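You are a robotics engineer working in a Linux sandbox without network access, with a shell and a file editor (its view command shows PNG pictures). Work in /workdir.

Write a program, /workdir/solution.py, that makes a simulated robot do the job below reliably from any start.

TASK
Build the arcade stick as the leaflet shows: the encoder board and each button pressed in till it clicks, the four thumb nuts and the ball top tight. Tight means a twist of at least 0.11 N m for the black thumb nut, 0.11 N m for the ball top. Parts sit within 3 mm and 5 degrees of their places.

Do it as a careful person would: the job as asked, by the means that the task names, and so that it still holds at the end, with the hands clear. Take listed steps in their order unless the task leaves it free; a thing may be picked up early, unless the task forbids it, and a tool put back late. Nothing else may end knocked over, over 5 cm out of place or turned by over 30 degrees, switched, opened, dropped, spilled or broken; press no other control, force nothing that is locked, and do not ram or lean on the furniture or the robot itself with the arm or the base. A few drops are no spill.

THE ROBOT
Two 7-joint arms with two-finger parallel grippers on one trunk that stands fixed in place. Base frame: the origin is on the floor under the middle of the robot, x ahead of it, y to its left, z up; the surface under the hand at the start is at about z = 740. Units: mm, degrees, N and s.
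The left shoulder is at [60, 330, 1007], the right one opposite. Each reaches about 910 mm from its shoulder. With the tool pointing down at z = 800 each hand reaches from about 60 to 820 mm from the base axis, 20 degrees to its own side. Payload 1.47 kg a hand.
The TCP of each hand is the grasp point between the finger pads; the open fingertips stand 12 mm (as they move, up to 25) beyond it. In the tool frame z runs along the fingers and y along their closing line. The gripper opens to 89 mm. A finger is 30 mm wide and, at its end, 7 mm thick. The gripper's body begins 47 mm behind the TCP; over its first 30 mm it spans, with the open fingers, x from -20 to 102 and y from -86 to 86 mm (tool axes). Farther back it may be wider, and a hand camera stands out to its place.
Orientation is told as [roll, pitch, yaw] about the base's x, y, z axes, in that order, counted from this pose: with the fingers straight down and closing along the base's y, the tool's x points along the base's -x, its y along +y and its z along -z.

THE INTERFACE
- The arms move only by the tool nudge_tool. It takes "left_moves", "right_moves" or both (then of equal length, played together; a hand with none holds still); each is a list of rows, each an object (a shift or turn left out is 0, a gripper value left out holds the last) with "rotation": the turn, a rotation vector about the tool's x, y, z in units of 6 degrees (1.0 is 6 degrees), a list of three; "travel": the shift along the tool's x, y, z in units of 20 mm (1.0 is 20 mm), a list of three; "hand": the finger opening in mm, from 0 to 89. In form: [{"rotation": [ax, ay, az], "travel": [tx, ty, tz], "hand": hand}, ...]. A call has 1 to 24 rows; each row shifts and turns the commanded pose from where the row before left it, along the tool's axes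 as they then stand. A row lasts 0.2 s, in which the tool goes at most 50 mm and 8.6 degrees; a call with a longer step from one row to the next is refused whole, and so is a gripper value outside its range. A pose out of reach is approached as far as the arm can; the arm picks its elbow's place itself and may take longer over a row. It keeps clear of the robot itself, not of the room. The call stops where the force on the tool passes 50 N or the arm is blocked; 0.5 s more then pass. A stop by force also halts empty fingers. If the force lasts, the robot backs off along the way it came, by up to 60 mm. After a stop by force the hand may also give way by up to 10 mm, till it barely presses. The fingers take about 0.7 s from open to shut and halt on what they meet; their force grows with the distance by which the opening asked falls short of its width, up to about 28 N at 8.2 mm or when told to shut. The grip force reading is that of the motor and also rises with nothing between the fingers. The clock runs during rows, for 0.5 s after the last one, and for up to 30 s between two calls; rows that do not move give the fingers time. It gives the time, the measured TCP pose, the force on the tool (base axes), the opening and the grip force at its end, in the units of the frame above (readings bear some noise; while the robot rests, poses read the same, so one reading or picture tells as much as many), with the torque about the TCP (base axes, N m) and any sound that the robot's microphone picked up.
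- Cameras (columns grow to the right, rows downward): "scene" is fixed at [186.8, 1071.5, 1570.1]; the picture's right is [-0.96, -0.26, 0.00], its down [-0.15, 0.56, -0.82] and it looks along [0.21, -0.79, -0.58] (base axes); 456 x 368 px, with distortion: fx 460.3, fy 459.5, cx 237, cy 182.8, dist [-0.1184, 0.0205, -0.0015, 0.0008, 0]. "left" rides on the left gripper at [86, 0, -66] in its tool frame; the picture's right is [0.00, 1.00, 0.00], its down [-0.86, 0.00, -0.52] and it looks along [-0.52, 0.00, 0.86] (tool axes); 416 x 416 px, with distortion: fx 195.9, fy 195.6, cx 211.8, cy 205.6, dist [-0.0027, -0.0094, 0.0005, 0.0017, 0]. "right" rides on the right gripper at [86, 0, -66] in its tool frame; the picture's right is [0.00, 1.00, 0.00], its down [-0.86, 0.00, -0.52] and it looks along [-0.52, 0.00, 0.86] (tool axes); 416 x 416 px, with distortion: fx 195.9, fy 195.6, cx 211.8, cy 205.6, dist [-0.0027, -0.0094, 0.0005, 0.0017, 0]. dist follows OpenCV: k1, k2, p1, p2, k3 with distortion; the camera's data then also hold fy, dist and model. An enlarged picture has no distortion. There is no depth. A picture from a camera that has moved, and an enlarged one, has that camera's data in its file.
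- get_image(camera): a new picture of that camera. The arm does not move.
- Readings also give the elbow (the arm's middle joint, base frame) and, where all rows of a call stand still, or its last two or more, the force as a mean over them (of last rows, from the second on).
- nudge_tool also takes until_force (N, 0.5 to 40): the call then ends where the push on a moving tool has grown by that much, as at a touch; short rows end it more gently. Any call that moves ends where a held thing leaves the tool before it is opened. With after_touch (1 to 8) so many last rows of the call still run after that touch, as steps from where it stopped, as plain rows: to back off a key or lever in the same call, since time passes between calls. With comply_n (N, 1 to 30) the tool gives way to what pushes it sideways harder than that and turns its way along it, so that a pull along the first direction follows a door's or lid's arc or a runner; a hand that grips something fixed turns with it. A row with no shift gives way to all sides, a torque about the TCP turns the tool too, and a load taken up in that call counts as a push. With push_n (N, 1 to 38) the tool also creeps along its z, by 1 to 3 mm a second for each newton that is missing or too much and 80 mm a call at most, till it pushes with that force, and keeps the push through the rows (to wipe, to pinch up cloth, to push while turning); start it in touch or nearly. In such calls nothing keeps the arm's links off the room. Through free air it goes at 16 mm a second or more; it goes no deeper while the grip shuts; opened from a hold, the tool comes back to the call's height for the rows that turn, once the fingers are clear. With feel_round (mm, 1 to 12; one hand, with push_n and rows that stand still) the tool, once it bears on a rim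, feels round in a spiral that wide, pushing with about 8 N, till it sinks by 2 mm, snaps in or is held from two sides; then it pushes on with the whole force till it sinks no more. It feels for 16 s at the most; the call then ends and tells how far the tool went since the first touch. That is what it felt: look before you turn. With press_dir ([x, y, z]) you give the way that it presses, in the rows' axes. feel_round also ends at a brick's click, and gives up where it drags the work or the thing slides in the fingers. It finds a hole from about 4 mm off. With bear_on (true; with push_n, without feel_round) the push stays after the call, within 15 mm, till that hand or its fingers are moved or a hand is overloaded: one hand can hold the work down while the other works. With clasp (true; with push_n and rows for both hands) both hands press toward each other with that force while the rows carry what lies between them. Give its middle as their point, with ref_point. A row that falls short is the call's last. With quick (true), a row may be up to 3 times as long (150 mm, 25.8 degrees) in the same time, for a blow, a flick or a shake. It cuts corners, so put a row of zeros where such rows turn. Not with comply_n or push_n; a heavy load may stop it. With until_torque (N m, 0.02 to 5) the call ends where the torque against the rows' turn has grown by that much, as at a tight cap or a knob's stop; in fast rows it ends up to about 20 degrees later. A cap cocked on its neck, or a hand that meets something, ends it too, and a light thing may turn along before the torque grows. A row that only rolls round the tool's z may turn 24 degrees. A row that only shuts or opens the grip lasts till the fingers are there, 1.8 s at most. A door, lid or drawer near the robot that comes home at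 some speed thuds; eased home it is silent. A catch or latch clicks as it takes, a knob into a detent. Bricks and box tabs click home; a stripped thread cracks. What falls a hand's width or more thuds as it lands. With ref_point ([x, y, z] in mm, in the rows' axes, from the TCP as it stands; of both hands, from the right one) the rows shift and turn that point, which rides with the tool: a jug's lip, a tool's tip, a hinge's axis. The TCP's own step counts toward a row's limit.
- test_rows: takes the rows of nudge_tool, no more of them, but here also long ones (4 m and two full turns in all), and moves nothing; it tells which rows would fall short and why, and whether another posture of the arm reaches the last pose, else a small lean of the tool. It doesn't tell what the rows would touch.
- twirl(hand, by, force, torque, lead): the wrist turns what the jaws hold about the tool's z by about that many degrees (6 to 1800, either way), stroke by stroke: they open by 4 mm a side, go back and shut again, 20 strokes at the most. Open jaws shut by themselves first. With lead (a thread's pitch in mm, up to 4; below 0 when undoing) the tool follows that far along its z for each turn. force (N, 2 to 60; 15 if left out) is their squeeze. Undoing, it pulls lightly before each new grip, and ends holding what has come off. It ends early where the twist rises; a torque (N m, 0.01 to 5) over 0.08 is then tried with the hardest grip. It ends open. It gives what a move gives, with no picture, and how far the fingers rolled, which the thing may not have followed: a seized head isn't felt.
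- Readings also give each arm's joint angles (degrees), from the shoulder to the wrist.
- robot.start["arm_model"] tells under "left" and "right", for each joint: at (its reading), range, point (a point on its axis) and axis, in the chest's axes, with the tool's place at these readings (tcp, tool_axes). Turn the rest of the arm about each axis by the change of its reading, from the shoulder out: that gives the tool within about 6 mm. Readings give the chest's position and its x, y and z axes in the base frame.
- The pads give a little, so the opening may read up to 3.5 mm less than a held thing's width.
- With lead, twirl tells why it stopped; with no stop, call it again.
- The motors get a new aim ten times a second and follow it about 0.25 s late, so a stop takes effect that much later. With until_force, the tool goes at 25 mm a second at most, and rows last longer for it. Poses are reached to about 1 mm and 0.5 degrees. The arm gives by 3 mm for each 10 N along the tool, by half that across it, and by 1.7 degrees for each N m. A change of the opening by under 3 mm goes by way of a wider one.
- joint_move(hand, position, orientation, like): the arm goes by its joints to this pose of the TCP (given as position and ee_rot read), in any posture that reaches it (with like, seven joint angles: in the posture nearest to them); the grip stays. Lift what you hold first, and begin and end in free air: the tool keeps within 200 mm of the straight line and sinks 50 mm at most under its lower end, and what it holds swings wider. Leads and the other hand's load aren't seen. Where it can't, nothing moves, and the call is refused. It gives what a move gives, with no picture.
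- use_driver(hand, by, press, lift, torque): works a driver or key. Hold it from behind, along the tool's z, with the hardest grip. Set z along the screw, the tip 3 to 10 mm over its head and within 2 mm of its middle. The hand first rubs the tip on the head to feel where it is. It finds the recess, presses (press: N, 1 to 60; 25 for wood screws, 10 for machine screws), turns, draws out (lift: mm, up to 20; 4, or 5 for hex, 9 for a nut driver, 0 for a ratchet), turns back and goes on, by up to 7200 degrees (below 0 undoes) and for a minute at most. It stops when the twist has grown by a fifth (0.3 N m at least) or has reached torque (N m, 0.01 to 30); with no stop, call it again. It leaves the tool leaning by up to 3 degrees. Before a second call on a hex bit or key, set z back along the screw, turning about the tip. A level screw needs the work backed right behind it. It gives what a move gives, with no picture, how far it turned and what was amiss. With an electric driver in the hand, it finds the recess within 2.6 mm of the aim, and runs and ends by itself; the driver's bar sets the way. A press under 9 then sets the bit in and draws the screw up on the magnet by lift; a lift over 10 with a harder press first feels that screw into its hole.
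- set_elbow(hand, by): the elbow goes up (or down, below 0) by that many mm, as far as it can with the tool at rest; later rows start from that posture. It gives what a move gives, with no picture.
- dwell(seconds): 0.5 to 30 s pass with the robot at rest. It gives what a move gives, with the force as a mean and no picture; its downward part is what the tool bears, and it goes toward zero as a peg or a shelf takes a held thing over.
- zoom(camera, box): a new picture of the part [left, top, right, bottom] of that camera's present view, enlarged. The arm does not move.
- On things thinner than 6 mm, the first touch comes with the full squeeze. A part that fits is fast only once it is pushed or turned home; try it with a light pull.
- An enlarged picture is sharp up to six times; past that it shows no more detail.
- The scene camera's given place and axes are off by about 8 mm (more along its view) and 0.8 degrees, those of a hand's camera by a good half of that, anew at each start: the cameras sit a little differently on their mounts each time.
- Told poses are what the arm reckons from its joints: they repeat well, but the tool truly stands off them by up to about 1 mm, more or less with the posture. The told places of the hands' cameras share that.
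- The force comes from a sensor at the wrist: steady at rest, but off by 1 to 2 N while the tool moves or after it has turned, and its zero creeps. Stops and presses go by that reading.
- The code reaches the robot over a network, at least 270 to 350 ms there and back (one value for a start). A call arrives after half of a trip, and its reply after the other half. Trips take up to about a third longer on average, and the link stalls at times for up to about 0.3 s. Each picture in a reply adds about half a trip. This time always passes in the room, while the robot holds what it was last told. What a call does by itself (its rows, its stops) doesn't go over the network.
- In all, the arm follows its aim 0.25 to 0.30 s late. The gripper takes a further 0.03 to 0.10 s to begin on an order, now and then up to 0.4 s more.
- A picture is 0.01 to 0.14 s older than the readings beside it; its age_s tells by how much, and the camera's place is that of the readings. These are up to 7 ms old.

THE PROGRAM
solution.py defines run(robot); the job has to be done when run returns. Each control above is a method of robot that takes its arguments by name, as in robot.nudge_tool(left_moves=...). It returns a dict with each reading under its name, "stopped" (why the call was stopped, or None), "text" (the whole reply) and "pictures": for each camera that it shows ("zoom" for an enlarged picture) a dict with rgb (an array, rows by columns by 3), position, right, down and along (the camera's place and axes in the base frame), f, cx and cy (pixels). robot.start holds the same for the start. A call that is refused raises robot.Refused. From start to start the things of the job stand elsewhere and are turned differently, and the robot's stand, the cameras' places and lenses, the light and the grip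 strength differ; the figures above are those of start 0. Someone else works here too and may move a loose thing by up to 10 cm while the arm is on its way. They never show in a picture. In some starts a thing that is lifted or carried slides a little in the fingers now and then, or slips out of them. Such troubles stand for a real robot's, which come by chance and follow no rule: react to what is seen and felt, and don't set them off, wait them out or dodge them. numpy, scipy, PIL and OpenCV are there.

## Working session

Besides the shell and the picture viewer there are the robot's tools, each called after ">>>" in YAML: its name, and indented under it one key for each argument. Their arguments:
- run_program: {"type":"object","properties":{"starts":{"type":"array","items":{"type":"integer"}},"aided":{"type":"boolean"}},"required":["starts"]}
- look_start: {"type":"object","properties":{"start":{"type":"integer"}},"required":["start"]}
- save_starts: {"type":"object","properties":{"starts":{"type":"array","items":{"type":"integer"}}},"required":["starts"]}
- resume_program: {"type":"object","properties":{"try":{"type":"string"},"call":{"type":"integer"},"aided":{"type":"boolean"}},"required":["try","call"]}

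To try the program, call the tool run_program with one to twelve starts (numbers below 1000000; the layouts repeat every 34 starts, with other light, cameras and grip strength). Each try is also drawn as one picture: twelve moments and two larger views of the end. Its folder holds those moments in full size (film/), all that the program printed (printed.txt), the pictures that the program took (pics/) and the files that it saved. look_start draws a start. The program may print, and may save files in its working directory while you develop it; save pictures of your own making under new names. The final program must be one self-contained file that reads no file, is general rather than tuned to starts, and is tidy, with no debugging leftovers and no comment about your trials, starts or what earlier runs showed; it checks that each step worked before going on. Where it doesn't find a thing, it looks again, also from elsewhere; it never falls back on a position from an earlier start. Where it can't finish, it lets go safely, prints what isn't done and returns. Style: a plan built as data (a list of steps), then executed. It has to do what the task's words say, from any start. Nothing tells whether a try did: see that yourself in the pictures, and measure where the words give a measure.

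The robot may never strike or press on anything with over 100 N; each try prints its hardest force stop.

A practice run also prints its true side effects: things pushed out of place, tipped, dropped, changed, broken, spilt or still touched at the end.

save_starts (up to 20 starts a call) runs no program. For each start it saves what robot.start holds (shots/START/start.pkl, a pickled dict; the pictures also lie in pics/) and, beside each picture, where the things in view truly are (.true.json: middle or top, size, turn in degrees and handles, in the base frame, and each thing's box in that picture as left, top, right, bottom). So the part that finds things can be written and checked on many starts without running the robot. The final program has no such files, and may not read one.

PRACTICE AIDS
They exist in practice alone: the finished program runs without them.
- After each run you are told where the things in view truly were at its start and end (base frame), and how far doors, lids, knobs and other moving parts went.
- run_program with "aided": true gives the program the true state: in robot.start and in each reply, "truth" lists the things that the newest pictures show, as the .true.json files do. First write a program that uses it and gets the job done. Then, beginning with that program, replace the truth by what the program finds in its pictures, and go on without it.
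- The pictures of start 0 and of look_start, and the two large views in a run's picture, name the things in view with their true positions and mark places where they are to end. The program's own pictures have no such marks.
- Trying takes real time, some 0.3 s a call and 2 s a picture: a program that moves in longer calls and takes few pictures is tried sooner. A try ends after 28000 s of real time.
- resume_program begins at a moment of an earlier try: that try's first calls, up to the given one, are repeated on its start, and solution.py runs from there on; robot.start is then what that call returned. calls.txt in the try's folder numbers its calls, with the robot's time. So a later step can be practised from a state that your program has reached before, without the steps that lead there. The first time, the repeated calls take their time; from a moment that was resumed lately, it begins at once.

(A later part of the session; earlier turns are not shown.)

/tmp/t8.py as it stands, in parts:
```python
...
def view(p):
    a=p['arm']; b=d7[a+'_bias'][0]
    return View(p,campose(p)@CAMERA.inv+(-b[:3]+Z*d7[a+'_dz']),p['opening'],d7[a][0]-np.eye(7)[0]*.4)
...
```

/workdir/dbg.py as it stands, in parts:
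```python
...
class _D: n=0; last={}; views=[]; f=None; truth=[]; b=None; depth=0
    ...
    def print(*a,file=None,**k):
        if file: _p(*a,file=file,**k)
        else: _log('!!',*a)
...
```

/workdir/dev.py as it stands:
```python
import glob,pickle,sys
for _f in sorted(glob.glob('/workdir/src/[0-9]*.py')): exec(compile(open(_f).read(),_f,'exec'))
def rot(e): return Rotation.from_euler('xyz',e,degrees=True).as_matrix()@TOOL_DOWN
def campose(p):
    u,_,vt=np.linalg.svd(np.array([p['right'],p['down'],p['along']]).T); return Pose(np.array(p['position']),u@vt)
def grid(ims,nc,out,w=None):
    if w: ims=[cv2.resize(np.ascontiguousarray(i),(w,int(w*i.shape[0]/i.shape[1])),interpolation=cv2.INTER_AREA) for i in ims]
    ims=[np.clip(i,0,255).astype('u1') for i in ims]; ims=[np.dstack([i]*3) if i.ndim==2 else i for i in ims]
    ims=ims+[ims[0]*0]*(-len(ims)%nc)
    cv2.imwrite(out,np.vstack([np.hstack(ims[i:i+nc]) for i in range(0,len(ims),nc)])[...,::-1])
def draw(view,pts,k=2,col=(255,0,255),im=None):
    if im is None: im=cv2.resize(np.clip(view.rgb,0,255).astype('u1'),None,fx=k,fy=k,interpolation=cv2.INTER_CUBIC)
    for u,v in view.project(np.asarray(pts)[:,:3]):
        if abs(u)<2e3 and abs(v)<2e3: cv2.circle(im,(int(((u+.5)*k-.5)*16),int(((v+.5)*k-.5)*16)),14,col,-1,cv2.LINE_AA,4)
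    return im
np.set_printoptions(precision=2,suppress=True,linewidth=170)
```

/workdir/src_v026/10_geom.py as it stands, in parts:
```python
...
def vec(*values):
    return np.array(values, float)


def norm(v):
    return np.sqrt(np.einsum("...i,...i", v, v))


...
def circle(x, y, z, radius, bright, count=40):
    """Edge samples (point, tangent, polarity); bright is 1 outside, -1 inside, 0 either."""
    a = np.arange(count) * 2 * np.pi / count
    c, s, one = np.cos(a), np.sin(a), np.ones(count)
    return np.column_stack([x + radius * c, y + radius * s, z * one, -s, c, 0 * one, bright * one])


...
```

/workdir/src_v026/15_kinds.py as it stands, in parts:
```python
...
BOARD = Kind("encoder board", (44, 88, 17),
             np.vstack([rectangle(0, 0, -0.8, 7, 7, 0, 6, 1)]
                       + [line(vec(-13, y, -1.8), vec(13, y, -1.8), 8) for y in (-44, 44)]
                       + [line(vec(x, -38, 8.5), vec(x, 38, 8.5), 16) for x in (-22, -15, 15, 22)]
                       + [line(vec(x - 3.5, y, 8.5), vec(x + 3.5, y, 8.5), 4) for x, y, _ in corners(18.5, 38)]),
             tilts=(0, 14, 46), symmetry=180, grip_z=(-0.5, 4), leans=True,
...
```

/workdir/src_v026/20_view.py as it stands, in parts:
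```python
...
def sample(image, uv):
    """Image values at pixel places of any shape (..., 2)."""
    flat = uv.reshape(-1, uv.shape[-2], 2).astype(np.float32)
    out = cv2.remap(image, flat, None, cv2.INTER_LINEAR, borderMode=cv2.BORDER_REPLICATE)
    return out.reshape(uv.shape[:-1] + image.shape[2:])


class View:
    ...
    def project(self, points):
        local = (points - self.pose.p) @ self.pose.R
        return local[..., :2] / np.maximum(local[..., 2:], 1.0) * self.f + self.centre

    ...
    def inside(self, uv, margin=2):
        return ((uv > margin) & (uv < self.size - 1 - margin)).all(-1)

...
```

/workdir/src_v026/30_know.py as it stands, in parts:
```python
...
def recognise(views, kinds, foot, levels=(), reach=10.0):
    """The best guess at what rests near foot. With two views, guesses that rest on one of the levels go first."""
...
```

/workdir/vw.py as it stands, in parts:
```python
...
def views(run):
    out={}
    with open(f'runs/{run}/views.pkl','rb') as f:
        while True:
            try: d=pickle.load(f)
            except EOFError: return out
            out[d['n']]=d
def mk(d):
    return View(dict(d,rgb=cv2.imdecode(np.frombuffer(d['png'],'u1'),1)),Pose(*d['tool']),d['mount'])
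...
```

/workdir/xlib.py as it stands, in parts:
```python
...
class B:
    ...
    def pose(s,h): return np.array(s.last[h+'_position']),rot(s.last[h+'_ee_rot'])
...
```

```bash
cd /workdir && cat src/60_finder.py; cat dbg.py
```

```text
# ---------------------------------------------------------------- looking about

RIM_HEIGHT = 740 - TABLE
SURVEY = [(x, y, 350) for x, y in ((115, -335), (-120, -335), (-120, -55), (-120, 235), (115, 235), (115, -55))]
SEARCH = [(x, y, 290) for y in (-400, -200, 0, 200, 370) for x in (-170, 0, 190)]


def proof_needed(thing):
    """The score from which on a thing is believed; many edges look like a fallen part that has no colour."""
    return 0.47 if abs(thing.pose.axis[2]) < 0.9 and thing.colour not in HUES else 0.38


class Finder:
    """Moves the hands' cameras about and keeps the model of the room up to date."""

    def __init__(self, robot):
        self.arms = Arm(robot, "left"), Arm(robot, "right")
        self.room = None

    def other(self, arm):
        return self.arms[arm is self.arms[0]]

    def by_reach(self, *places):
        """The arms in the order in which they suit the first place, and the others if they can."""
        def strain(arm):
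            strains = [abs(norm((place - arm.chain.shoulder)[:2]) - 460) for place in places]
            return max(150, strains[0], min(max(strains), 240)) + strains[0] / 100 + 20 * arm.parked
        return sorted(self.arms, key=strain)

    def use(self, arm):
        """Gives that arm the table to itself."""
        self.park(self.other(arm))
        return arm

    def park(self, arm):
        if not arm.parked:
            self.travel(arm, Pose(arm.chain.shoulder + [350, 25 + 65 * arm.side, 300], down(180)))
            arm.parked = True

    def rise(self, arm):
        arm.go(self.room.above(arm.aim, arm.held), step=20)

    def travel(self, arm, pose, target=None, opening=None):
        """Goes over everything on the table to the pose, or to the first place above it that is as high."""
        blocks, end = self.room.blocks(target), self.room.above(pose, arm.held)
        self.rise(arm)
        straight = between(arm.aim, end, 30, 8)
        if len(straight) > 4 or abs(arm.joints[2]) > 25 or any(clearance(blocks, place, 60) < 0 for place in straight[:-1]):
            self.swing_over(arm, end, blocks)
        arm.go(end, step=30, opening=opening)
        if opening is not None and abs(arm.opening - opening) > 1:
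            arm.grip(opening)
        if norm(arm.pose.p - end.p) > 6:
            raise NoWay(f"the {arm.name} arm falls short of a pose")

    def swing_over(self, arm, end, blocks):
        """Goes by the joints to the pose or to just above it, by the first route that is clear and that the robot takes."""
        start, hub = arm.pose, arm.chain.shoulder + [340, -130 * arm.side, 20]
        routes = [[end], [arm.halfway(end), end], [start + Z * 70, end + Z * 70], [Pose(hub, start.R), end],
                  [Pose(hub, end.R), end], [Pose(hub, start.R), Pose(hub, end.R), end], [Pose(hub, down(180)), end]]
        least = min(6, arm.chain.wall_gap(arm.chain.forward(arm.joints)[1]),
                    *(clearance(blocks, place, arm.opening) for place in (start, end))) - 3
        for route in routes:
            if swing_gap(arm, route, blocks) > least:
                with contextlib.suppress(NoWay):
                    return [arm.swing_to(place) for place in route]
        raise NoWay(f"the {arm.name} arm finds no clear way")

    def view_from(self, arm, point, height, slant=0, leans=(13, 0, 26, -12), yaws=range(0, 360, 30), target=None):
        """Brings the camera that high over the point and slant aside; tells whether the arm can."""
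        blocks, options = self.room.obstacles(target), []
        near = sorted((block for block in blocks if block.aside(point) > 0), key=lambda block: block.aside(point))[:6]
        for (rank, lean), yaw, aside in itertools.product(enumerate(leans), yaws, {slant, 0.7 * slant}):
            axes, eye = down(yaw, lean), point + turn(Z * yaw) @ [-aside, 0, height]
            pose = self.room.above(Pose(eye - axes @ CAMERA.p, axes))
            sight = np.linspace(point + Z * 2, eye, 40)[:20]
            free = min(block.aside(sight[sight[:, 2] < block.top]).min(initial=20) for block in near) if slant > 0 else 20
            options.append((150 * rank + 6 * abs(slant - aside) + 40 * (20 - free) + pose.turn_to(arm.pose), pose))
        fits = (pose for _, pose in sorted(options, key=lambda option: option[0])
                if clearance(blocks, pose, 80) > 6 and arm.effort(pose) < np.inf)
        for pose in itertools.islice(fits, 4):
            with contextlib.suppress(NoWay):
                self.travel(arm, pose, target, opening=80)
                return True
        return False

    def find_case(self):
        """Finds the case in a wide view, and at which end the lever's seat is."""
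        arm, axes = self.use(self.arms[0]) if self.room else self.arms[0], down(180, 13)
        for x, y in ((460, 110), (400, 300), (560, 110)):
            arm.swing_to(Pose(vec(x, y, RIM_HEIGHT + 315) - axes @ CAMERA.p, axes))
            view = arm.look(None, 0.5)
            case, score = search_level(view, RIM, RIM_HEIGHT, range(-90, 90, 3), 3.0, view.rgb @ MAT_TINT)
            if score > 0.6:
                view, shifts = arm.look(case.p, 300), grid_of((6, 1), (6, 1), 0, 0, 0, 0)
                ends = [Thing(LEVER_SEAT, case.varied(vec(0, 0, 0, 0, 0, yaw))) for yaw in (0, 180)]
                return max(ends, key=lambda end: best_change([view], end, shifts).score).pose
        raise Trouble("the case is not to be seen")

    def calibrate(self, arm):
        """Finds how the camera sits on the hand from views of the case's rim, and feels that rim's height."""
        case, views, biases = self.room.case, [], []
        bearing = heading(case.p - arm.chain.shoulder)
        arm.mount, arm.camera_bias = np.zeros(7), np.zeros(6)
        for yaw, lean, slant in ((180, 13, 0), (120, 30, -30), (45, 13, 0), (240, 0, 30), (315, 13, 0)):
            if any(self.view_from(self.use(arm), case.p, 260, slant, (lean, lean + 10, lean - 10), [bearing + turned])
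                   for turned in (yaw, (yaw + 180) / 2)):
                views.append(arm.look(case.p, 340))
                biases.append(views[-1].tool.p - arm.pose.p)
        if len(views) < 3:
            raise Trouble("the case cannot be seen from enough sides")
        arm.mount, case, share = calibrate(views, case)
        if share < 0.5:
            raise Trouble("the views of the case do not agree")
        bias = np.mean(biases, axis=0)
        rim = self.probe(arm, case([2 - CASE_HALF[0], 30 * arm.side, 0]) - bias, 8, 8)
        if abs(rim) > 5:
            raise Trouble("the case's rim is not where it was seen")
        arm.camera_bias[:3] = bias - Z * rim
        return case + -arm.camera_bias[:3]

    def probe(self, arm, point, above, below):
        """Feels with shut fingers how far over the point the first thing is, between these limits."""
        poses = sorted((Pose(point + Z * fingertip(0), down(yaw)) for yaw in arm.aim.yaw + np.arange(0, 360, 45)),
                       key=arm.pose.turn_to)
        pose = next((pose for pose in poses if arm.effort(pose) < np.inf), poses[0])
        self.travel(arm, pose + Z * (above + 5), opening=0)
        arm.home_in(pose + Z * (above + 2), step=10)
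        return arm.feel(pose + Z * -below) - below

    def watch_case(self, arm):
        """Follows the case, which may have been shifted."""
        room = self.room
        kind, rise = (CLOSED_CASE, Z * DECK) if room.closed else (OPEN_CASE, -Z)

        def sight(pose):
            views = [arm.look(pose.p, 340)]
            rough = best_change(views, Thing(kind, pose), grid_of((6, 1), (6, 1), 0, 0, 0, (3, 0.5)))
            return refine(views, rough, LEVEL, (1.2, 0.8))

        if self.view_from(self.use(arm), room.case.p, 260):
            seen = sight(room.case @ arm.skew + rise)
            if seen.score < 0.6:
                yaws = room.case.yaw + np.arange(-45, 46, 3)
                found, _ = search_level(arm.look(None, 0.5), kind.marks, seen.pose.p[2], yaws, 3.0)
                seen = min(seen, sight(found), key=doubt)
            if seen.score > 0.55:
                room.move_case((seen.pose + -rise) @ arm.skew.inv)

    def scan(self, x, y, height):
        point = self.room.mat([x, y, MAT])
        for arm, yaws in itertools.product(self.by_reach(point + Y * 60), (range(0, 360, 90), range(0, 360, 30))):
            if self.view_from(self.use(arm), point, height, leans=(13, 4, 22), yaws=yaws):
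                return self.room.scan(arm.look())
        return None

    def inspect(self, arm, guess):
        """What two close views show in the place of the guess, or None."""
        kind, room = guess.kind, self.room
        kinds = [kind] if kind not in SMALL_PARTS else list(dict.fromkeys([kind] + lookalikes(guess.colour)))
        width, height = max(110 if kind.profile else 150, 1.2 * max(kind.size) + 40), 300 if kind is PANEL else 215
        if not self.view_from(self.use(arm), guess.foot, height, target=guess):
            return None
        top = arm.look(guess.pose.p, width)
        if kind is PANEL:
            thing = single_thing(top, kind, guess.foot[2])
        else:
            feet = [vec(*guess.foot[:2], level) for level in room.levels(guess.foot)
                    if abs(level - guess.foot[2]) > 5 and guess.score < SURE]
            thing = min((recognise([top], kinds, foot, reach=16) for foot in [guess.foot] + feet), key=doubt)
        if thing.score < 0.3 or not self.view_from(arm, thing.foot, height - 10, 135, (0, 12, -12), target=guess):
            return None
        views = [top, arm.look(thing.pose.p, width)]
        if kind is PANEL:
            thing = refine(views, thing, FREE, (8, 4, 2, 1))
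        else:
            seats = [guess.foot[2]] * (guess in room.fitted.values())
            thing = recognise(views, kinds, thing.foot, room.levels(thing.foot) + seats, reach=8)
        if thing.kind is BALL:
            unmoved = kind is BALL and norm(thing.pose.p - guess.pose.p) < 4
            thing = with_hole(views, thing) or replace(thing, pose=Pose(thing.pose.p, (guess if unmoved else thing).pose.R))
        return thing if thing.score > 0.3 else None

    def confirm(self, guess, *places, strict=True):
        """Replaces a guess at a loose part by what is really there, seen by the arm that suits the places."""
        thing = self.inspect(self.by_reach(guess.pose.p, *places)[0], guess)
        self.room.forget(guess)
        if thing and not self.room.is_fitted(thing) and thing.score > proof_needed(thing) - 0.08 * (not strict):
            self.room.settle(thing)
            return thing
        self.room.empty.append(guess.pose.p)
        self.room.changed += [guess.pose.p] * bool(guess.score > 0.6)
        return None

    def best_guess(self, kind, colour):
        """The loose thing that is most likely such a part, or None. One that has fallen on the case goes first."""
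        def promise(thing):
            if thing.matches(kind, colour):
                return thing.score + (thing.score > 0.55 and room.grounds[0].aside(thing.pose.p) < 0)
            alike = thing.kind in SMALL_PARTS and kind in lookalikes(thing.colour) and colour in ("", thing.colour)
            return 0.8 * thing.score * (alike and thing.score < SURE)

        room = self.room
        while room.changed:
            self.scan(*np.clip(room.mat.inv(room.changed.pop()), min(SEARCH), max(SEARCH)))
        return max(filter(promise, room.loose), key=promise, default=None)

    def find(self, kind, colour, *places):
        """Such a loose part, freshly seen. Where none is known, it looks over the table again."""
        self.room.sought = kind
        for viewpoints, strict in ((SEARCH, True), (SURVEY + SEARCH, False)):
            last = self.room.mat.inv(min(self.arms, key=lambda arm: arm.parked).pose.p)
            for viewpoint in [None] + sorted(viewpoints, key=lambda point: norm(point[:2] - last[:2])):
                if viewpoint:
                    self.scan(*viewpoint)
                while guess := self.best_guess(kind, colour):
                    thing = self.confirm(guess, *places, strict=strict)
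                    if thing and thing.matches(kind, colour):
                        return thing
            self.room.empty.clear()
        raise Lost(f"no {colour} {kind.name} is to be found".replace("  ", " "))

    def look_round(self, ball):
        """Seeks the hole of a ball that may have rolled, from low views on four sides."""
        arm = self.use(self.by_reach(ball.pose.p)[0])
        for yaw in range(0, 360, 90):
            if self.view_from(arm, ball.foot, 170, 220, (-12, 0), (yaw - 20, yaw, yaw + 20), ball):
                if seen := with_hole([arm.look(ball.pose.p, 110)], ball):
                    ball.pose = Pose(ball.pose.p, seen.pose.R)
                    return


import pickle, time as _t, traceback as _tb, os as _os
_run=run
class _D: n=0; last={}; views=[]; f=None; truth=[]; b=None; depth=0
def _fmt(x):
    if isinstance(x,Thing): return f"<{x.colour} {x.kind.name.split()[0]} {x.pose.p.round(1)} t{angle(x.pose.axis,Z):.0f} {x.score:.2f}>"
    if isinstance(x,Pose): return f"{x.p.round(1)}y{x.yaw:.1f}t{min(angle(x.axis,Z),angle(x.axis,-Z)):.0f}"
    if isinstance(x,Grasp): return f"G({_fmt(x.pose)} c{x.cost:.1f} gap{x.gap:.1f} o{x.opening:.0f})"
    if isinstance(x,Arm): return x.name[0].upper()
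    if isinstance(x,Kind): return x.name
    if isinstance(x,Step): return x.title
    if isinstance(x,View): return f"v{x.n}"
    if isinstance(x,np.ndarray): return str(x.round(1))
    if isinstance(x,(list,tuple)): return '('+','.join(map(_fmt,x[:6]))+')' if len(x)<9 else '..'
    if isinstance(x,(float,np.floating)): return f"{x:.2f}"
    if isinstance(x,(int,str,bool,np.bool_,type(None))): return str(x)
    return ''
def _log(*a): print(_D.n,f"{_D.last.get('time_s',0):.0f}s",*a,file=_D.f,flush=True)
def _true(p):
    ts=[t for t in _D.truth or [] if norm(p-t['centre'])<25]
    return ' '.join(f"TRUE[{t['name'].split()[-1]} {(p-t['centre']).round(1)} t{t['tilt']}]" for t in ts)
def _wrap(o,k,pre=False):
    g=o[k] if isinstance(o,dict) else getattr(o,k)
    def f(*a,**kw):
        s=' '.join(filter(None,map(_fmt,a[:2] if k=='best_grasp' else a)))
        if pre: _log('>',k,s)
        r=g(*a,**kw)
        if not pre: _log(k,s,'->',_fmt(r),_true(r.pose.p) if isinstance(r,Thing) else '',(f"at {(a[0].pose.p-a[1].p).round(1)} F{_D.last[a[0].name+'_wrist_force']} j3={a[0].joints[2]:.0f}" if k=='feel' else f'o={a[0].opening}' if k=='take' else ''))
        return r
    o.__setitem__(k,f) if isinstance(o,dict) else setattr(o,k,f)
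def _state(b):
    r=b.room; th=lambda t:(t.kind.name,t.pose.p,t.pose.R,t.colour,float(t.score))
    return dict(case=(r.case.p,r.case.R),mat=(r.mat.p,r.mat.R),loose=[th(t) for t in r.loose],fitted={s.title:th(t) for s,t in r.fitted.items()},arms={a.name:(a.mount,a.camera_bias,a.parked,(a.skew.p,a.skew.R)) for a in b.arms},n=_D.n,truth=_D.truth,
        lens={a.name:{k:b.arms[0].robot.start['pictures'][a.name][k] for k in('f','cx','cy')} for a in b.arms})
def _restore(b,st):
    K={k.name:k for k in FITS}; th=lambda t:Thing(K[t[0]],Pose(np.array(t[1]),np.array(t[2])),t[3],t[4])
    b.room=Room(Pose(*map(np.array,st['mat'])),b.arms); b.room.case=Pose(*map(np.array,st['case'])); b.room.loose=[th(t) for t in st['loose']]
    b.room.fitted={s:th(st['fitted'][s.title]) for s in PLAN if s.title in st['fitted']}
    for a in b.arms: m,c,a.parked,k=st['arms'][a.name]; a.skew=Pose(*map(np.array,k)); a.mount,a.camera_bias=np.array(m),np.array(c)
def run(robot):
    global print
    np.set_printoptions(suppress=True); _D.f=open('log.txt','w'); _p=print; G=run.__globals__; states={}; vf=open('views.pkl','wb'); st=G.get('_RESUME')
    def print(*a,file=None,**k):
        if file: _p(*a,file=file,**k)
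        else: _log('!!',*a)
    if st:
        _D.n=st['n']; robot.start['pictures']={k:dict(v,rgb=np.zeros((416,416,3))) for k,v in st['lens'].items()}
    class P:
        def __getattr__(_,k):
            if k in('start','Refused'): return getattr(robot,k)
            def f(**kw):
                try: r=getattr(robot,k)(**kw)
                except robot.Refused as e: _log('   REFUSED',k,str(e)[:60],np.round(kw.get('position',0)),np.round(kw.get('orientation',0))); raise
                finally: _D.n+=1
                if k=='zoom': _D.pic=r['pictures']['zoom']; _D.truth=r.get('truth')
                else:
                    _D.last=r; ex=[l for l in r['text'].split('\n') if l.strip() and not l.startswith(('left_','right_','chest','time_s','left joints allow','right joints allow','stops so far','hardest press')) and 'by as much as was asked' not in l]
                    if ex or k=='twirl': _log('  ',k,' | '.join(ex)[:260],f"by={kw['by']:.0f} tq={kw.get('torque')} j3={r[kw['hand']+'_joint angles'][2]} j7={r[kw['hand']+'_joint angles'][6]} {r[kw['hand']+'_position']}" if k=='twirl' else '')
                    if _D.b and _D.b.room:
                        g=[(vec(*r[a.name+'_elbow'][:2])-a.chain.corner).min() for a in _D.b.arms]
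                        if min(g)<90: _log('   ELBOW',k,g)
                return r
            return f
    look=Arm.look
    def lk(a,*x):
        v=look(a,*x); v.n=_D.n; p=_D.pic
        pickle.dump(dict(n=v.n,png=cv2.imencode('.jpg',np.array(p['rgb']),[1,97,7,0x111111])[1].tobytes(),f=p['f'],cx=p['cx'],cy=p['cy'],tool=(v.tool.p,v.tool.R),tcp=(a.pose.p,a.pose.R),mount=a.mount,arm=a.name,truth=_D.truth),vf); vf.flush(); return v
    Arm.look=lk
    for o,ks,pre in ((G,'best_grasp in_fingers with_hole',0),(Finder,'inspect probe calibrate find_case',0),(Finder,'scan',1),(Arm,'feel',0),(Arm,'take',0),(Clasp,'sight move',0),(Room,'move_case',1),(Handler,'hand_over set_down recover carry look_under',1)):
        for k in ks.split(): _wrap(o,k,pre)
    cs=Handler.check_still_there; rf=refine
    def cst(s,a,t):
        def r(*x): q=rf(*x); _log('still',_fmt(x[0]),(q.pose.p-t.pose.p).round(1),_fmt(q.score)); return q
        G['refine']=r
        try: return cs(s,a,t)
        finally: G['refine']=rf
    Handler.check_still_there=cst
    pf=perform
    def perf(b,step):
        _D.b=b
        if st and not b.room: _restore(b,st)
        if st and (step.title in st['fitted'] or step is PLAN[0]): return True
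        if b.room: states[step.title]=_state(b); pickle.dump(states,open('states.pkl','wb'))
        _log('=====',step.title,f'cpu {_t.process_time():.0f}'); return pf(b,step)
    G['perform']=perf
    try: _run(P())
    except Exception: _log('CRASH',_tb.format_exc()); _p('CRASH',_tb.format_exc()[-300:])
    _log(f'end cpu {_t.process_time():.0f}')
```

```bash
cd /workdir && for s in 18 20 27 30 31 0 1 19 23; do echo "== $s"; grep -E "inspect.*encoder" runs/026_start$s/log.txt | head -4 | cut -c1-200; done; cat vw.py; cat src/45_room.py
```

```text
== 18
57 230s inspect R <blue encoder [ 536.4 -262.6  760.6] t4 0.37> -> None  
59 235s inspect R <blue encoder [ 444.4 -383.6  760.3] t44 0.35> -> None  
74 337s inspect R <blue encoder [ 535.7 -225.6  765.2] t2 0.64> -> None  
80 392s inspect R <blue encoder [ 537.1 -226.8  762.3] t2 0.35> -> None  
== 20
58 230s inspect R <blue encoder [ 620.1 -269.4  752.3] t13 0.47> -> None  
73 340s inspect R <blue encoder [ 621.5 -263.1  752.1] t12 0.51> -> None  
== 27
58 237s inspect R <blue encoder [ 687.8 -259.1  772.9] t46 0.40> -> None  
== 30
59 253s inspect R <blue encoder [ 534.4 -227.9  758.7] t6 0.55> -> None  
72 353s inspect R <blue encoder [ 535.8 -224.7  762.7] t10 0.48> -> None  
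== 31
58 243s inspect R <blue encoder [ 679.  -224.1  743.3] t5 0.75> -> None  
62 269s inspect R <blue encoder [ 504.6 -426.1  743.2] t24 0.41> -> None  
75 368s inspect R <blue encoder [ 678.5 -224.3  748.2] t0 0.53> -> None  
91 486s inspect R <blue encoder [ 399.8 -418.5  754.1] t46 0.40> -> None  
== 0
58 214s inspect R <blue encoder [ 572.8 -231.5  748.5] t3 0.68> -> None  
77 366s inspect R <blue encoder [ 554.5 -223.5  768.6] t17 0.39> -> None  
== 1
60 241s inspect R <blue encoder [ 609.  -333.6  755.3] t2 0.69> -> None  
64 266s inspect R <blue encoder [ 559.5 -428.5  738.2] t23 0.37> -> None  
66 271s inspect R <blue encoder [ 418.3 -424.5  751.5] t21 0.35> -> None  
81 396s inspect R <blue encoder [ 622.1 -276.9  760.2] t43 0.35> -> None  
== 19
59 223s inspect L <blue encoder [359.4 -94.  762.4] t0 0.63> -> <blue encoder [360.4 -96.2 759.2] t0 0.83> TRUE[board [ 0.4 -0.2  0.2] t0] 
92 430s inspect L <blue encoder [396.6 -34.2 761.9] t4 0.42> -> None  
98 467s inspect L <blue encoder [411.5 -35.4 772. ] t45 0.34> -> None  
== 23
59 224s inspect R <blue encoder [ 597.8 -185.7  755.1] t9 0.57> -> <blue encoder [ 598.6 -185.7  755.3] t16 0.71> TRUE[board [-0.4 -0.7  1.3] t15] 
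79 285s inspect R <blue encoder [425.8  72.8 768.6] t20 0.70> -> <blue encoder [425.5  72.4 766.6] t22 0.54> TRUE[board [-0.5 -0.6  0.6] t20] 
from dev import *
def views(run):
    out={}
    with open(f'runs/{run}/views.pkl','rb') as f:
        while True:
            try: d=pickle.load(f)
            except EOFError: return out
            out[d['n']]=d
def mk(d):
    return View(dict(d,rgb=cv2.imdecode(np.frombuffer(d['png'],'u1'),1)),Pose(*d['tool']),d['mount'])
def img(d): return cv2.imdecode(np.frombuffer(d['png'],'u1'),1)
if __name__=='__main__':
    # vw.py ncol width run:n,n,n ...
    ims=[]
    for a in sys.argv[3:]:
        r,ns=a.split(':'); V=views(r)
        for n in map(int,ns.split(',')):
            n=max(k for k in V if k<=n); im=cv2.resize(img(V[n]),(int(sys.argv[2]),)*2,interpolation=cv2.INTER_AREA); cv2.putText(im,f'{r[9:]}:{n}',(3,14),0,.45,(255,0,255)); ims.append(im)
    grid(ims,int(sys.argv[1]),'my/m.png')


# ---------------------------------------------------------------- keeping clear

@cache
def hand_points(opening):
    """Points on the outside of the hand in the tool frame, and the margin that each one needs."""
    half, tip = opening / 2, fingertip(opening)

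    def mirrored(xs, ys, zs):
        return [(x, s * y, z) for x in xs for y in ys for z in zs for s in (-1, 1)]
    fingers = (mirrored((-15.7, -10, -5, 0, 5, 10, 15.7), (half, half + 6.5), (tip,))
               + mirrored((-15.7, 15.7), (half, half + 6.5), (tip - 12, tip - 25, tip - 38))
               + mirrored((-8, 0, 8), (half + 12.5,), (tip - 7, tip - 22, tip - 38)))
    body = (mirrored((-15, 15), (half + 18,), (tip - 42,)) + mirrored((-7, 7), (half + 32, half + 47), (tip - 55,))
            + mirrored((-30, -15, 0, 15, 30), (8, 24, 46), (-47,)) + mirrored((-64, -48), (6, 18), (-78,))
            + mirrored((70, 86, 102), (6, 17), (-56,)) + mirrored((112,), (17,), (-85,))
            + mirrored((-64, 45), (35,), (-130, -250)))
    return np.array(fingers + body, float), np.repeat([0.0, 6.0], [len(fingers), len(body)])


def clearance(blocks, pose, opening):
    """The least gap between the hand and the blocks, up to 30 mm."""
    points, margins = hand_points(round(opening))
    points = pose(points)
    lowest = points[:, 2].min()
    return min([30.0] + [(block.distance(points) - margins).min() for block in blocks
                         if block.top > lowest - 36 and block.aside(pose.p) < 200])


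def swing_gap(arm, route, blocks):
    """The least gap that the arm leaves when its joints take it evenly from pose to pose of the route."""
    gap, start = np.inf, arm.joints
    for end in map(arm.chain.solve, route):
        if end is None:
            return -np.inf
        for joints in np.linspace(start, end, int(np.abs(end - start).max() / 15) + 6)[1:]:
            tool, points, _ = arm.chain.forward(joints)
            gap = min(gap, arm.chain.wall_gap(points), clearance(blocks, tool, arm.opening))
        start = end
    return gap


def low_over(blocks, poses, arm):
    """The poses at the heights at which the hand and its load just pass the blocks, rising and sinking only once."""
    hand, margins = hand_points(round(arm.opening))
    heights = []
    for pose in poses:
        load = replace(arm.held, pose=pose @ arm.held.pose)
        points = np.vstack([pose(hand), load.foot])
        reach = 8 + np.r_[margins, norm((load.hull - load.foot)[:, :2]).max()]
        heights.append(max((block.top + 9 + pose.p[2] - points[block.aside(points) < reach, 2]).max(initial=0) for block in blocks))
    heights = maximum_filter1d(heights, 3)
    heights = np.minimum(np.maximum.accumulate(heights), np.maximum.accumulate(heights[::-1])[::-1])
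    return [Pose(vec(*pose.p[:2], height), pose.R) for pose, height in zip(poses, heights)]


class Room:
    """The table as far as it is known: the work mat's fixtures round the case, and the parts."""

    def __init__(self, case, arms):
        self.case = self.mat = case
        self.columns = [Block(Pose(arm.chain.shoulder + Z * 400), radius=70) for arm in arms]
        self.loose, self.fitted = [], {}
        self.sought = BOARD     # the kind of part that is needed next
        self.changed = []       # places round which something has moved
        self.empty = []         # places where a guess came to nothing
        for arm in arms:
            arm.chain.corner = case([*CORNER, 0])[:2]

    def box(self, xs, ys, top):
        return Block(self.mat @ Pose(vec(np.mean(xs), np.mean(ys), top)), (np.ptp(xs) / 2, np.ptp(ys) / 2))

    def has(self, kind):
        return any(thing.kind is kind for thing in self.fitted.values())

    @property
    def closed(self):
        return self.has(PANEL)

    @property
    def likely(self):
        return [thing for thing in self.loose if thing.score > (0.45 if thing.kind in SMALL_PARTS else 0.55)]

    @property
    def grounds(self):
        """What a part can lie on: the case, the mat and the table."""
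        return [Block(self.case + Z * (DECK if self.closed else FLOOR), CASE_HALF),
                self.box(*MAT_EXTENT, MAT), self.box(*TABLE_EXTENT, TABLE)]

    @property
    def holes(self):
        """The button holes that are open in the deck."""
        places = [self.case([*hole, DECK]) for hole in sum(LARGE_HOLES.values(), SMALL_HOLES)] * self.closed
        return [Block(Pose(place), radius=15) for place in places
                if all(norm(thing.pose.p - place) > 10 for thing in self.fitted.values() if thing.kind.profile)]

    @property
    def walls(self):
        if self.closed:
            return self.grounds[:1]
        ends = corners(CASE_HALF[0] - 2, CASE_HALF[1] - 2)
        walls = [Block(self.case @ Pose((a + b) / 2), np.abs(a - b)[:2] / 2 + 2) for a, b in zip(ends, np.roll(ends, 1, 0))]
        posts = [Block(self.case @ Pose(vec(*stud, 0)), radius=7) for stud in STUDS]
        return walls + posts + [Block(self.case @ Pose(vec(*SHAFT, -33)), (30, 30))]

    def levels(self, point):
        """The heights at which something may rest near the point."""
        blocks = self.grounds + [self.box(*stand) for stand in STANDS]
        cover = max((block.top for block in blocks if block.aside(point) < -14), default=0)
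        sunk = [self.case.p[2] + DECK - BUTTON_DEPTH] * any(hole.aside(point) < -5 for hole in self.holes)
        return [block.top for block in blocks if block.aside(point) < 14 and block.top >= cover] + sunk

    def foot_of(self, view, point):
        """Where a small thing would stand that is seen in the direction of the point."""
        for ground in self.grounds:
            place = view.on_level(view.project(point), ground.top + 8)
            if ground.aside(place) < 0:
                return place - Z * 8
        return None

    def obstacles(self, target=None):
        """All that stands on the mat or round it, but the target; what stands round it begins beyond the target."""
        own = self.mat.inv(target.hull) if target else np.zeros((1, 3))
        low, high = own.min(0), own.max(0)
        leaflet = max(MAT_EXTENT[0][1], high[0] + 12)
        blocks = [self.box((leaflet + 20 * k, 700), LEAFLET_SPAN, MAT + 25 * k + 15) for k in range(10)]
        blocks += [self.box(TABLE_EXTENT[0], (-900, min(TRAY_EDGE, low[1] + 4)), TABLE + 40),
                   self.box(TABLE_EXTENT[0], (max(BASKET_EDGE, high[1] - 4), 900), TABLE + 60),
                   self.box((-900, 900), (-1200, CORNER[1] + 15), 2000),
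                   *self.walls, *self.columns]
        blocks += [Block(self.case @ Pose(vec(*stud, 12)), radius=3) for stud in STUDS]
        blocks += [self.box(*stand) for stand in STANDS]
        things = self.likely + list(self.fitted.values())
        return blocks + [block for thing in things if thing is not target for block in thing.blocks]

    def blocks(self, target=None):
        return self.grounds + self.obstacles(target)

    def hides(self, thing, eye):
        """Whether much of the thing is hidden from that place."""
        sight = np.linspace(thing.hull, eye, 40)[2:]
        return np.mean(np.any([block.distance(sight) < 0 for block in self.obstacles(thing)], axis=(0, 1))) > 0.4

    def above(self, pose, held=None):
        """The tool's pose, raised till the hand and its load are higher than all parts."""
        points = hand_points(20)[0] if held is None else np.vstack([hand_points(20)[0], held.hull])
        ceiling = max([self.case.p[2] + 42] + [thing.hull[:, 2].max() for thing in self.fitted.values()]) + 10
        return pose + Z * max(0, ceiling - pose(points)[:, 2].min())

    def overhang(self, thing):
        """The shift that takes the thing from under the rims of the tray and the basket."""
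        ys = self.mat.inv(thing.hull)[:, 1]
        return self.mat.R[:, 1] * np.clip(max(0, TRAY_EDGE - ys.min()) + min(0, BASKET_EDGE - ys.max()), -6, 6)

    def ways(self, start, end, radius):
        """Lines over the table for a load of that radius, first those on which it would come to least harm if it fell."""
        gully = self.box((CASE_HALF[0], LEAFLET_FOOT), (-CASE_HALF[1], CASE_HALF[1]), MAT)
        perils = 4 * self.holes + 2 * [gully] + self.grounds[:1] * (1 if self.closed else 2)
        perils += [thing.blocks[0] for thing in self.likely] + [self.box(*stand) for stand in STANDS]

        def risk(line):
            edges = [np.abs(block.aside(line)) for block in self.grounds[:1] * 2 + self.grounds]
            return len(line) + np.sum(np.less(edges + [block.aside(line) for block in perils], radius + 4))

        def through(*stops):
            ends = [start, *stops, end]
            legs = [np.linspace(a, b, int(norm((b - a)[:2]) / 16) + 2)[1:] for a, b in zip(ends, ends[1:])]
            return np.vstack([start, *legs])

        ring, own = vec(*CASE_HALF, 0) + radius + 14, self.case.inv(end)
        gates = [[]] + [[self.case(np.where(way, way * ring, own))] for way in (X, -X, Y, -Y)]
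        stations = self.case(corners(*ring[:2]))
        lines = [through(*stops, *gate) for count in range(3) for stops in itertools.permutations(stations, count)
                 for gate in gates]
        return sorted(lines, key=risk)

    def move_case(self, case):
        for thing in self.fitted.values():
            thing.pose = case @ self.case.inv @ thing.pose
        self.case = case

    def is_fitted(self, thing):
        """Whether the thing is likely no more than a part that has been fitted."""
        alike = [other for other in self.fitted.values() if other.kind in (thing.kind, NUT, LARGE, SMALL)
                 and (thing.colour == other.colour or thing.colour not in HUES or not thing.kind.colours)]
        return any(norm((thing.pose.p - other.pose.p)[:2]) < (other.kind.size[0] / 2 if other.kind.profile else 10)
                   for other in alike)

    def note(self, thing):
        """Enters a guess at a loose part, unless a better one of its class is in its place."""
        kinds = SMALL_PARTS if thing.kind in SMALL_PARTS else [thing.kind]
        rivals = [other for other in self.loose if other.kind in kinds and other.overlaps(thing)]
        if all(thing.score > other.score for other in rivals) and not self.is_fitted(thing):
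            self.loose = [other for other in self.loose if other not in rivals] + [thing]

    def settle(self, thing):
        """Enters a part that is known for sure, in the stead of all guesses that it rules out."""
        def ruled_out(other):
            if other.kind is thing.kind and thing.kind not in SMALL_PARTS:
                return True
            if other.score >= SURE:
                return norm(other.pose.p - thing.pose.p) < 10
            return other.overlaps(thing) and (other.kind in SMALL_PARTS or other.score < 0.55)
        thing.score = SURE
        self.loose = [other for other in self.loose if not ruled_out(other)] + [thing]

    def forget(self, thing):
        self.loose = [other for other in self.loose if other is not thing]

    def scan(self, view):
        """Enters all that looks like a part in a view from above."""
        things = [single_thing(view, kind, self.mat.p[2] + level)
                  for kind, levels in SINGLE_LEVELS.items() if not self.has(kind) for level in levels]
        leaflet = self.box((LEAFLET_FOOT, 900), LEAFLET_SPAN, TABLE)
        covers = [leaflet] + [thing.blocks[0] for thing in things + self.loose if thing.kind is PANEL and thing.score > 0.5]
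        feet = [self.foot_of(view, place) for place in blobs(view, self.mat.p[2] + MAT + 8)]
        feet = [foot for foot in feet if foot is not None and all(cover.aside(foot) > 0 for cover in covers)]
        things += [small_thing(view, foot) for foot in feet if self.closed or self.grounds[0].aside(foot) > 0]
        things += large_things(view, self.sought, feet)
        for thing in sorted(things, key=doubt):
            thing.score *= 0.7 ** sum(norm((place - thing.pose.p)[:2]) < 9 for place in self.empty)
            if thing.kind in (LEVER, WASHER) and norm(self.case.inv(thing.pose.p)[:2] - SHAFT) < 30:
                thing.score *= 0.6      # their empty seats look much like them
            if thing.score > 0.33 and self.grounds[-1].aside(thing.pose.p) < 0 < leaflet.aside(thing.pose.p):
                self.note(thing)
```

```bash
cd /workdir && export OMP_NUM_THREADS=1 OPENBLAS_NUM_THREADS=1 && python3 vw.py 4 300 026_start18:74 026_start20:58 026_start27:58 026_start30:59 026_start31:58 026_start0:58 026_start1:60 026_start23:59 && sed -n 18,26p runs/026_start0/log.txt | cut -c1-200
```

```text
58 214s > scan 140.30 -286.33 290.00
60 218s > scan 190 0 290
64 248s > scan 0 0 290
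66 258s > scan 190 200 290
68 276s > scan 0 200 290
70 290s > scan 190 -200 290
73 311s > scan 0 -200 290
77 366s inspect R <blue encoder [ 554.5 -223.5  768.6] t17 0.39> -> None  
77 366s > scan -170 0 290
```

View /workdir/my/m.png

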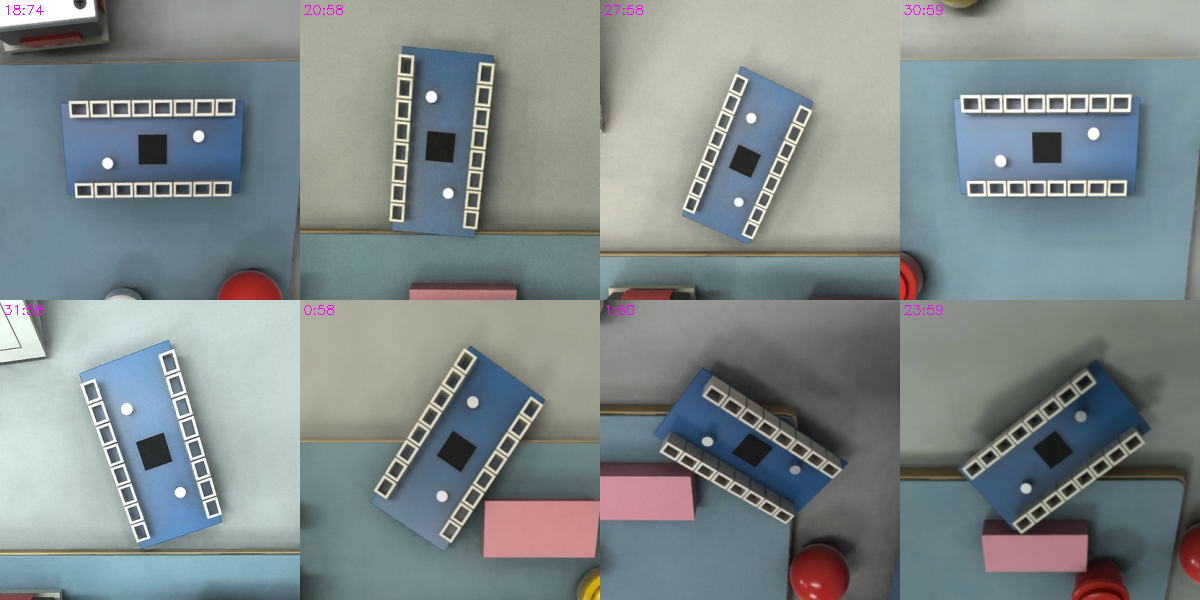

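```bash
cd /workdir && export OMP_NUM_THREADS=1 OPENBLAS_NUM_THREADS=1 && cat > t.py <<'E'
from ev import *
import glob
def m(view,b):
    chip,*ends=(np.median(sample(view.rgb,view.project(b.pose(circle(0,y,-1.5,4,0,8)[:,:3]))),axis=0) for y in (0,-24,24))
    return round(min(e[2]/e[0] for e in ends),2),round(min(e[2]/chip[2] for e in ends),2)
for s in (18,20,27,30,31,0,1,23,19,25,26,29):
    run=f'026_start{s}'; V=views(run); out=[]
    for n,d in V.items():
        if n>100 or n<38: continue
        b=[t for t in d['truth'] or [] if 'board' in t['name']]
        if not b: continue
        v=mk(d); c=vec(*b[0]['centre'])
        if not v.inside(v.project(c),40): continue
        BOARD.colours=()
        t=recognise([v],[BOARD],c-Z*8.5,reach=6)
        if t.score>.4 and norm(t.pose.p-c)<12: out.append(f'{t.colour[:3]}{m(v,t)[0]:.2f}/{m(v,t)[1]:.1f}')
    print(s,*out)
E
timeout 550 python3 t.py; cat src/20_view.py | sed -n 1,60p
```

```text
18 gra1.65/4.3 gra1.63/4.4 blu2.71/5.2 gra1.60/4.3 gra1.57/4.4 gra1.60/4.4 blu1.10/1.0
20 gra1.53/4.2 gra1.38/4.8 blu2.07/4.8 gra1.40/4.7 gra1.32/4.3
27 gra1.38/4.2 gra1.42/4.4 gra1.58/4.3 gra1.47/4.4
30 gra1.54/3.9 blu2.46/4.6 gra1.41/4.1 blu2.11/3.9 gra1.41/4.1 gra1.72/4.2
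31 gra1.49/4.0 gra1.52/4.1 gra1.52/4.3 blu1.96/4.2 gra1.55/4.3 gra1.65/4.2 blu1.55/4.3 blu2.41/4.1
0 gra1.58/4.6 gra1.40/4.5 gra1.43/4.4 gra1.64/4.7 blu2.61/5.6 gra1.51/4.7
1 blu1.59/3.9 blu1.44/3.7 blu2.21/4.1 gra1.43/4.0 blu1.86/4.2
23 blu2.48/4.7 blu2.23/4.9 gra1.85/4.0 bla1.81/4.0 blu2.55/4.4 blu1.79/4.3 blu1.54/4.1 blu3.51/8.1
19 gra1.62/4.6 blu2.19/4.7 blu1.91/4.5 blu3.02/5.8 blu2.40/4.2
25 gra1.67/5.1 blu2.21/5.8 blu1.67/4.9 blu2.17/4.8 blu2.50/9.7
26 blu2.99/5.2 blu2.45/4.9 blu2.98/5.2 gra1.74/4.2 blu1.68/4.4 blu1.67/4.1 blu2.15/4.1 blu1.91/4.1 blu1.86/5.1
29 blu1.80/4.2 blu1.73/4.0 blu2.26/4.2 blu2.66/6.2 blu2.90/4.5 blu2.79/5.3 blu2.84/5.0 blu2.24/4.5 blu2.96/5.7 blu2.59/8.1


# ---------------------------------------------------------------- pictures

CAMERA = Pose(vec(86.4, 0, -66), vec([0, -0.8559, -0.5171], [1, 0, 0], [0, -0.5171, 0.8559]))


def sample(image, uv):
    """Image values at pixel places of any shape (..., 2)."""
    flat = uv.reshape(-1, uv.shape[-2], 2).astype(np.float32)
    out = cv2.remap(image, flat, None, cv2.INTER_LINEAR, borderMode=cv2.BORDER_REPLICATE)
    return out.reshape(uv.shape[:-1] + image.shape[2:])


class View:
    """An undistorted picture with its camera's pose."""

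    def __init__(self, picture, tool, mount):
        self.rgb = cv2.GaussianBlur(np.asarray(picture["rgb"], np.float32), (0, 0), 0.7)
        self.gray = self.rgb.mean(axis=2)
        self.size = vec(*self.gray.shape[::-1])
        self.told_f, self.centre = picture["f"], vec(picture["cx"], picture["cy"])
        self.tool = tool
        self.set_mount(mount)

    def set_mount(self, mount):
        self.pose = self.tool @ CAMERA.varied(mount[:6])
        self.f = self.told_f * (1 + mount[6] / 100)

    def project(self, points):
        local = (points - self.pose.p) @ self.pose.R
        return local[..., :2] / np.maximum(local[..., 2:], 1.0) * self.f + self.centre

    def ray(self, uv):
        xy = (np.asarray(uv, float) - self.centre) / self.f
        return unit(np.concatenate([xy, np.ones_like(xy[..., :1])], -1) @ self.pose.R.T)

    def on_level(self, uv, z):
        ray = self.ray(uv)
        return self.pose.p + ray * (z - self.pose.p[2]) / ray[..., 2:]

    def scale(self, point):
        """Pixels to a mm at that point."""
        return self.f / max((point - self.pose.p) @ self.pose.axis, 1.0)

    def inside(self, uv, margin=2):
        return ((uv > margin) & (uv < self.size - 1 - margin)).all(-1)

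    def trace(self, edges):
        """Where edge samples lie in the picture, and their normals there."""
        uv = self.project(edges[:, :3])
        along = unit(self.project(edges[:, :3] + 0.1 * edges[:, 3:6]) - uv)
        return uv, np.column_stack([-along[:, 1], along[:, 0]])

    @cached_property
    def tones(self):
        """The picture with its shadows brightened."""
        return 16 * np.sqrt(self.rgb + 4)

    @cached_property
```

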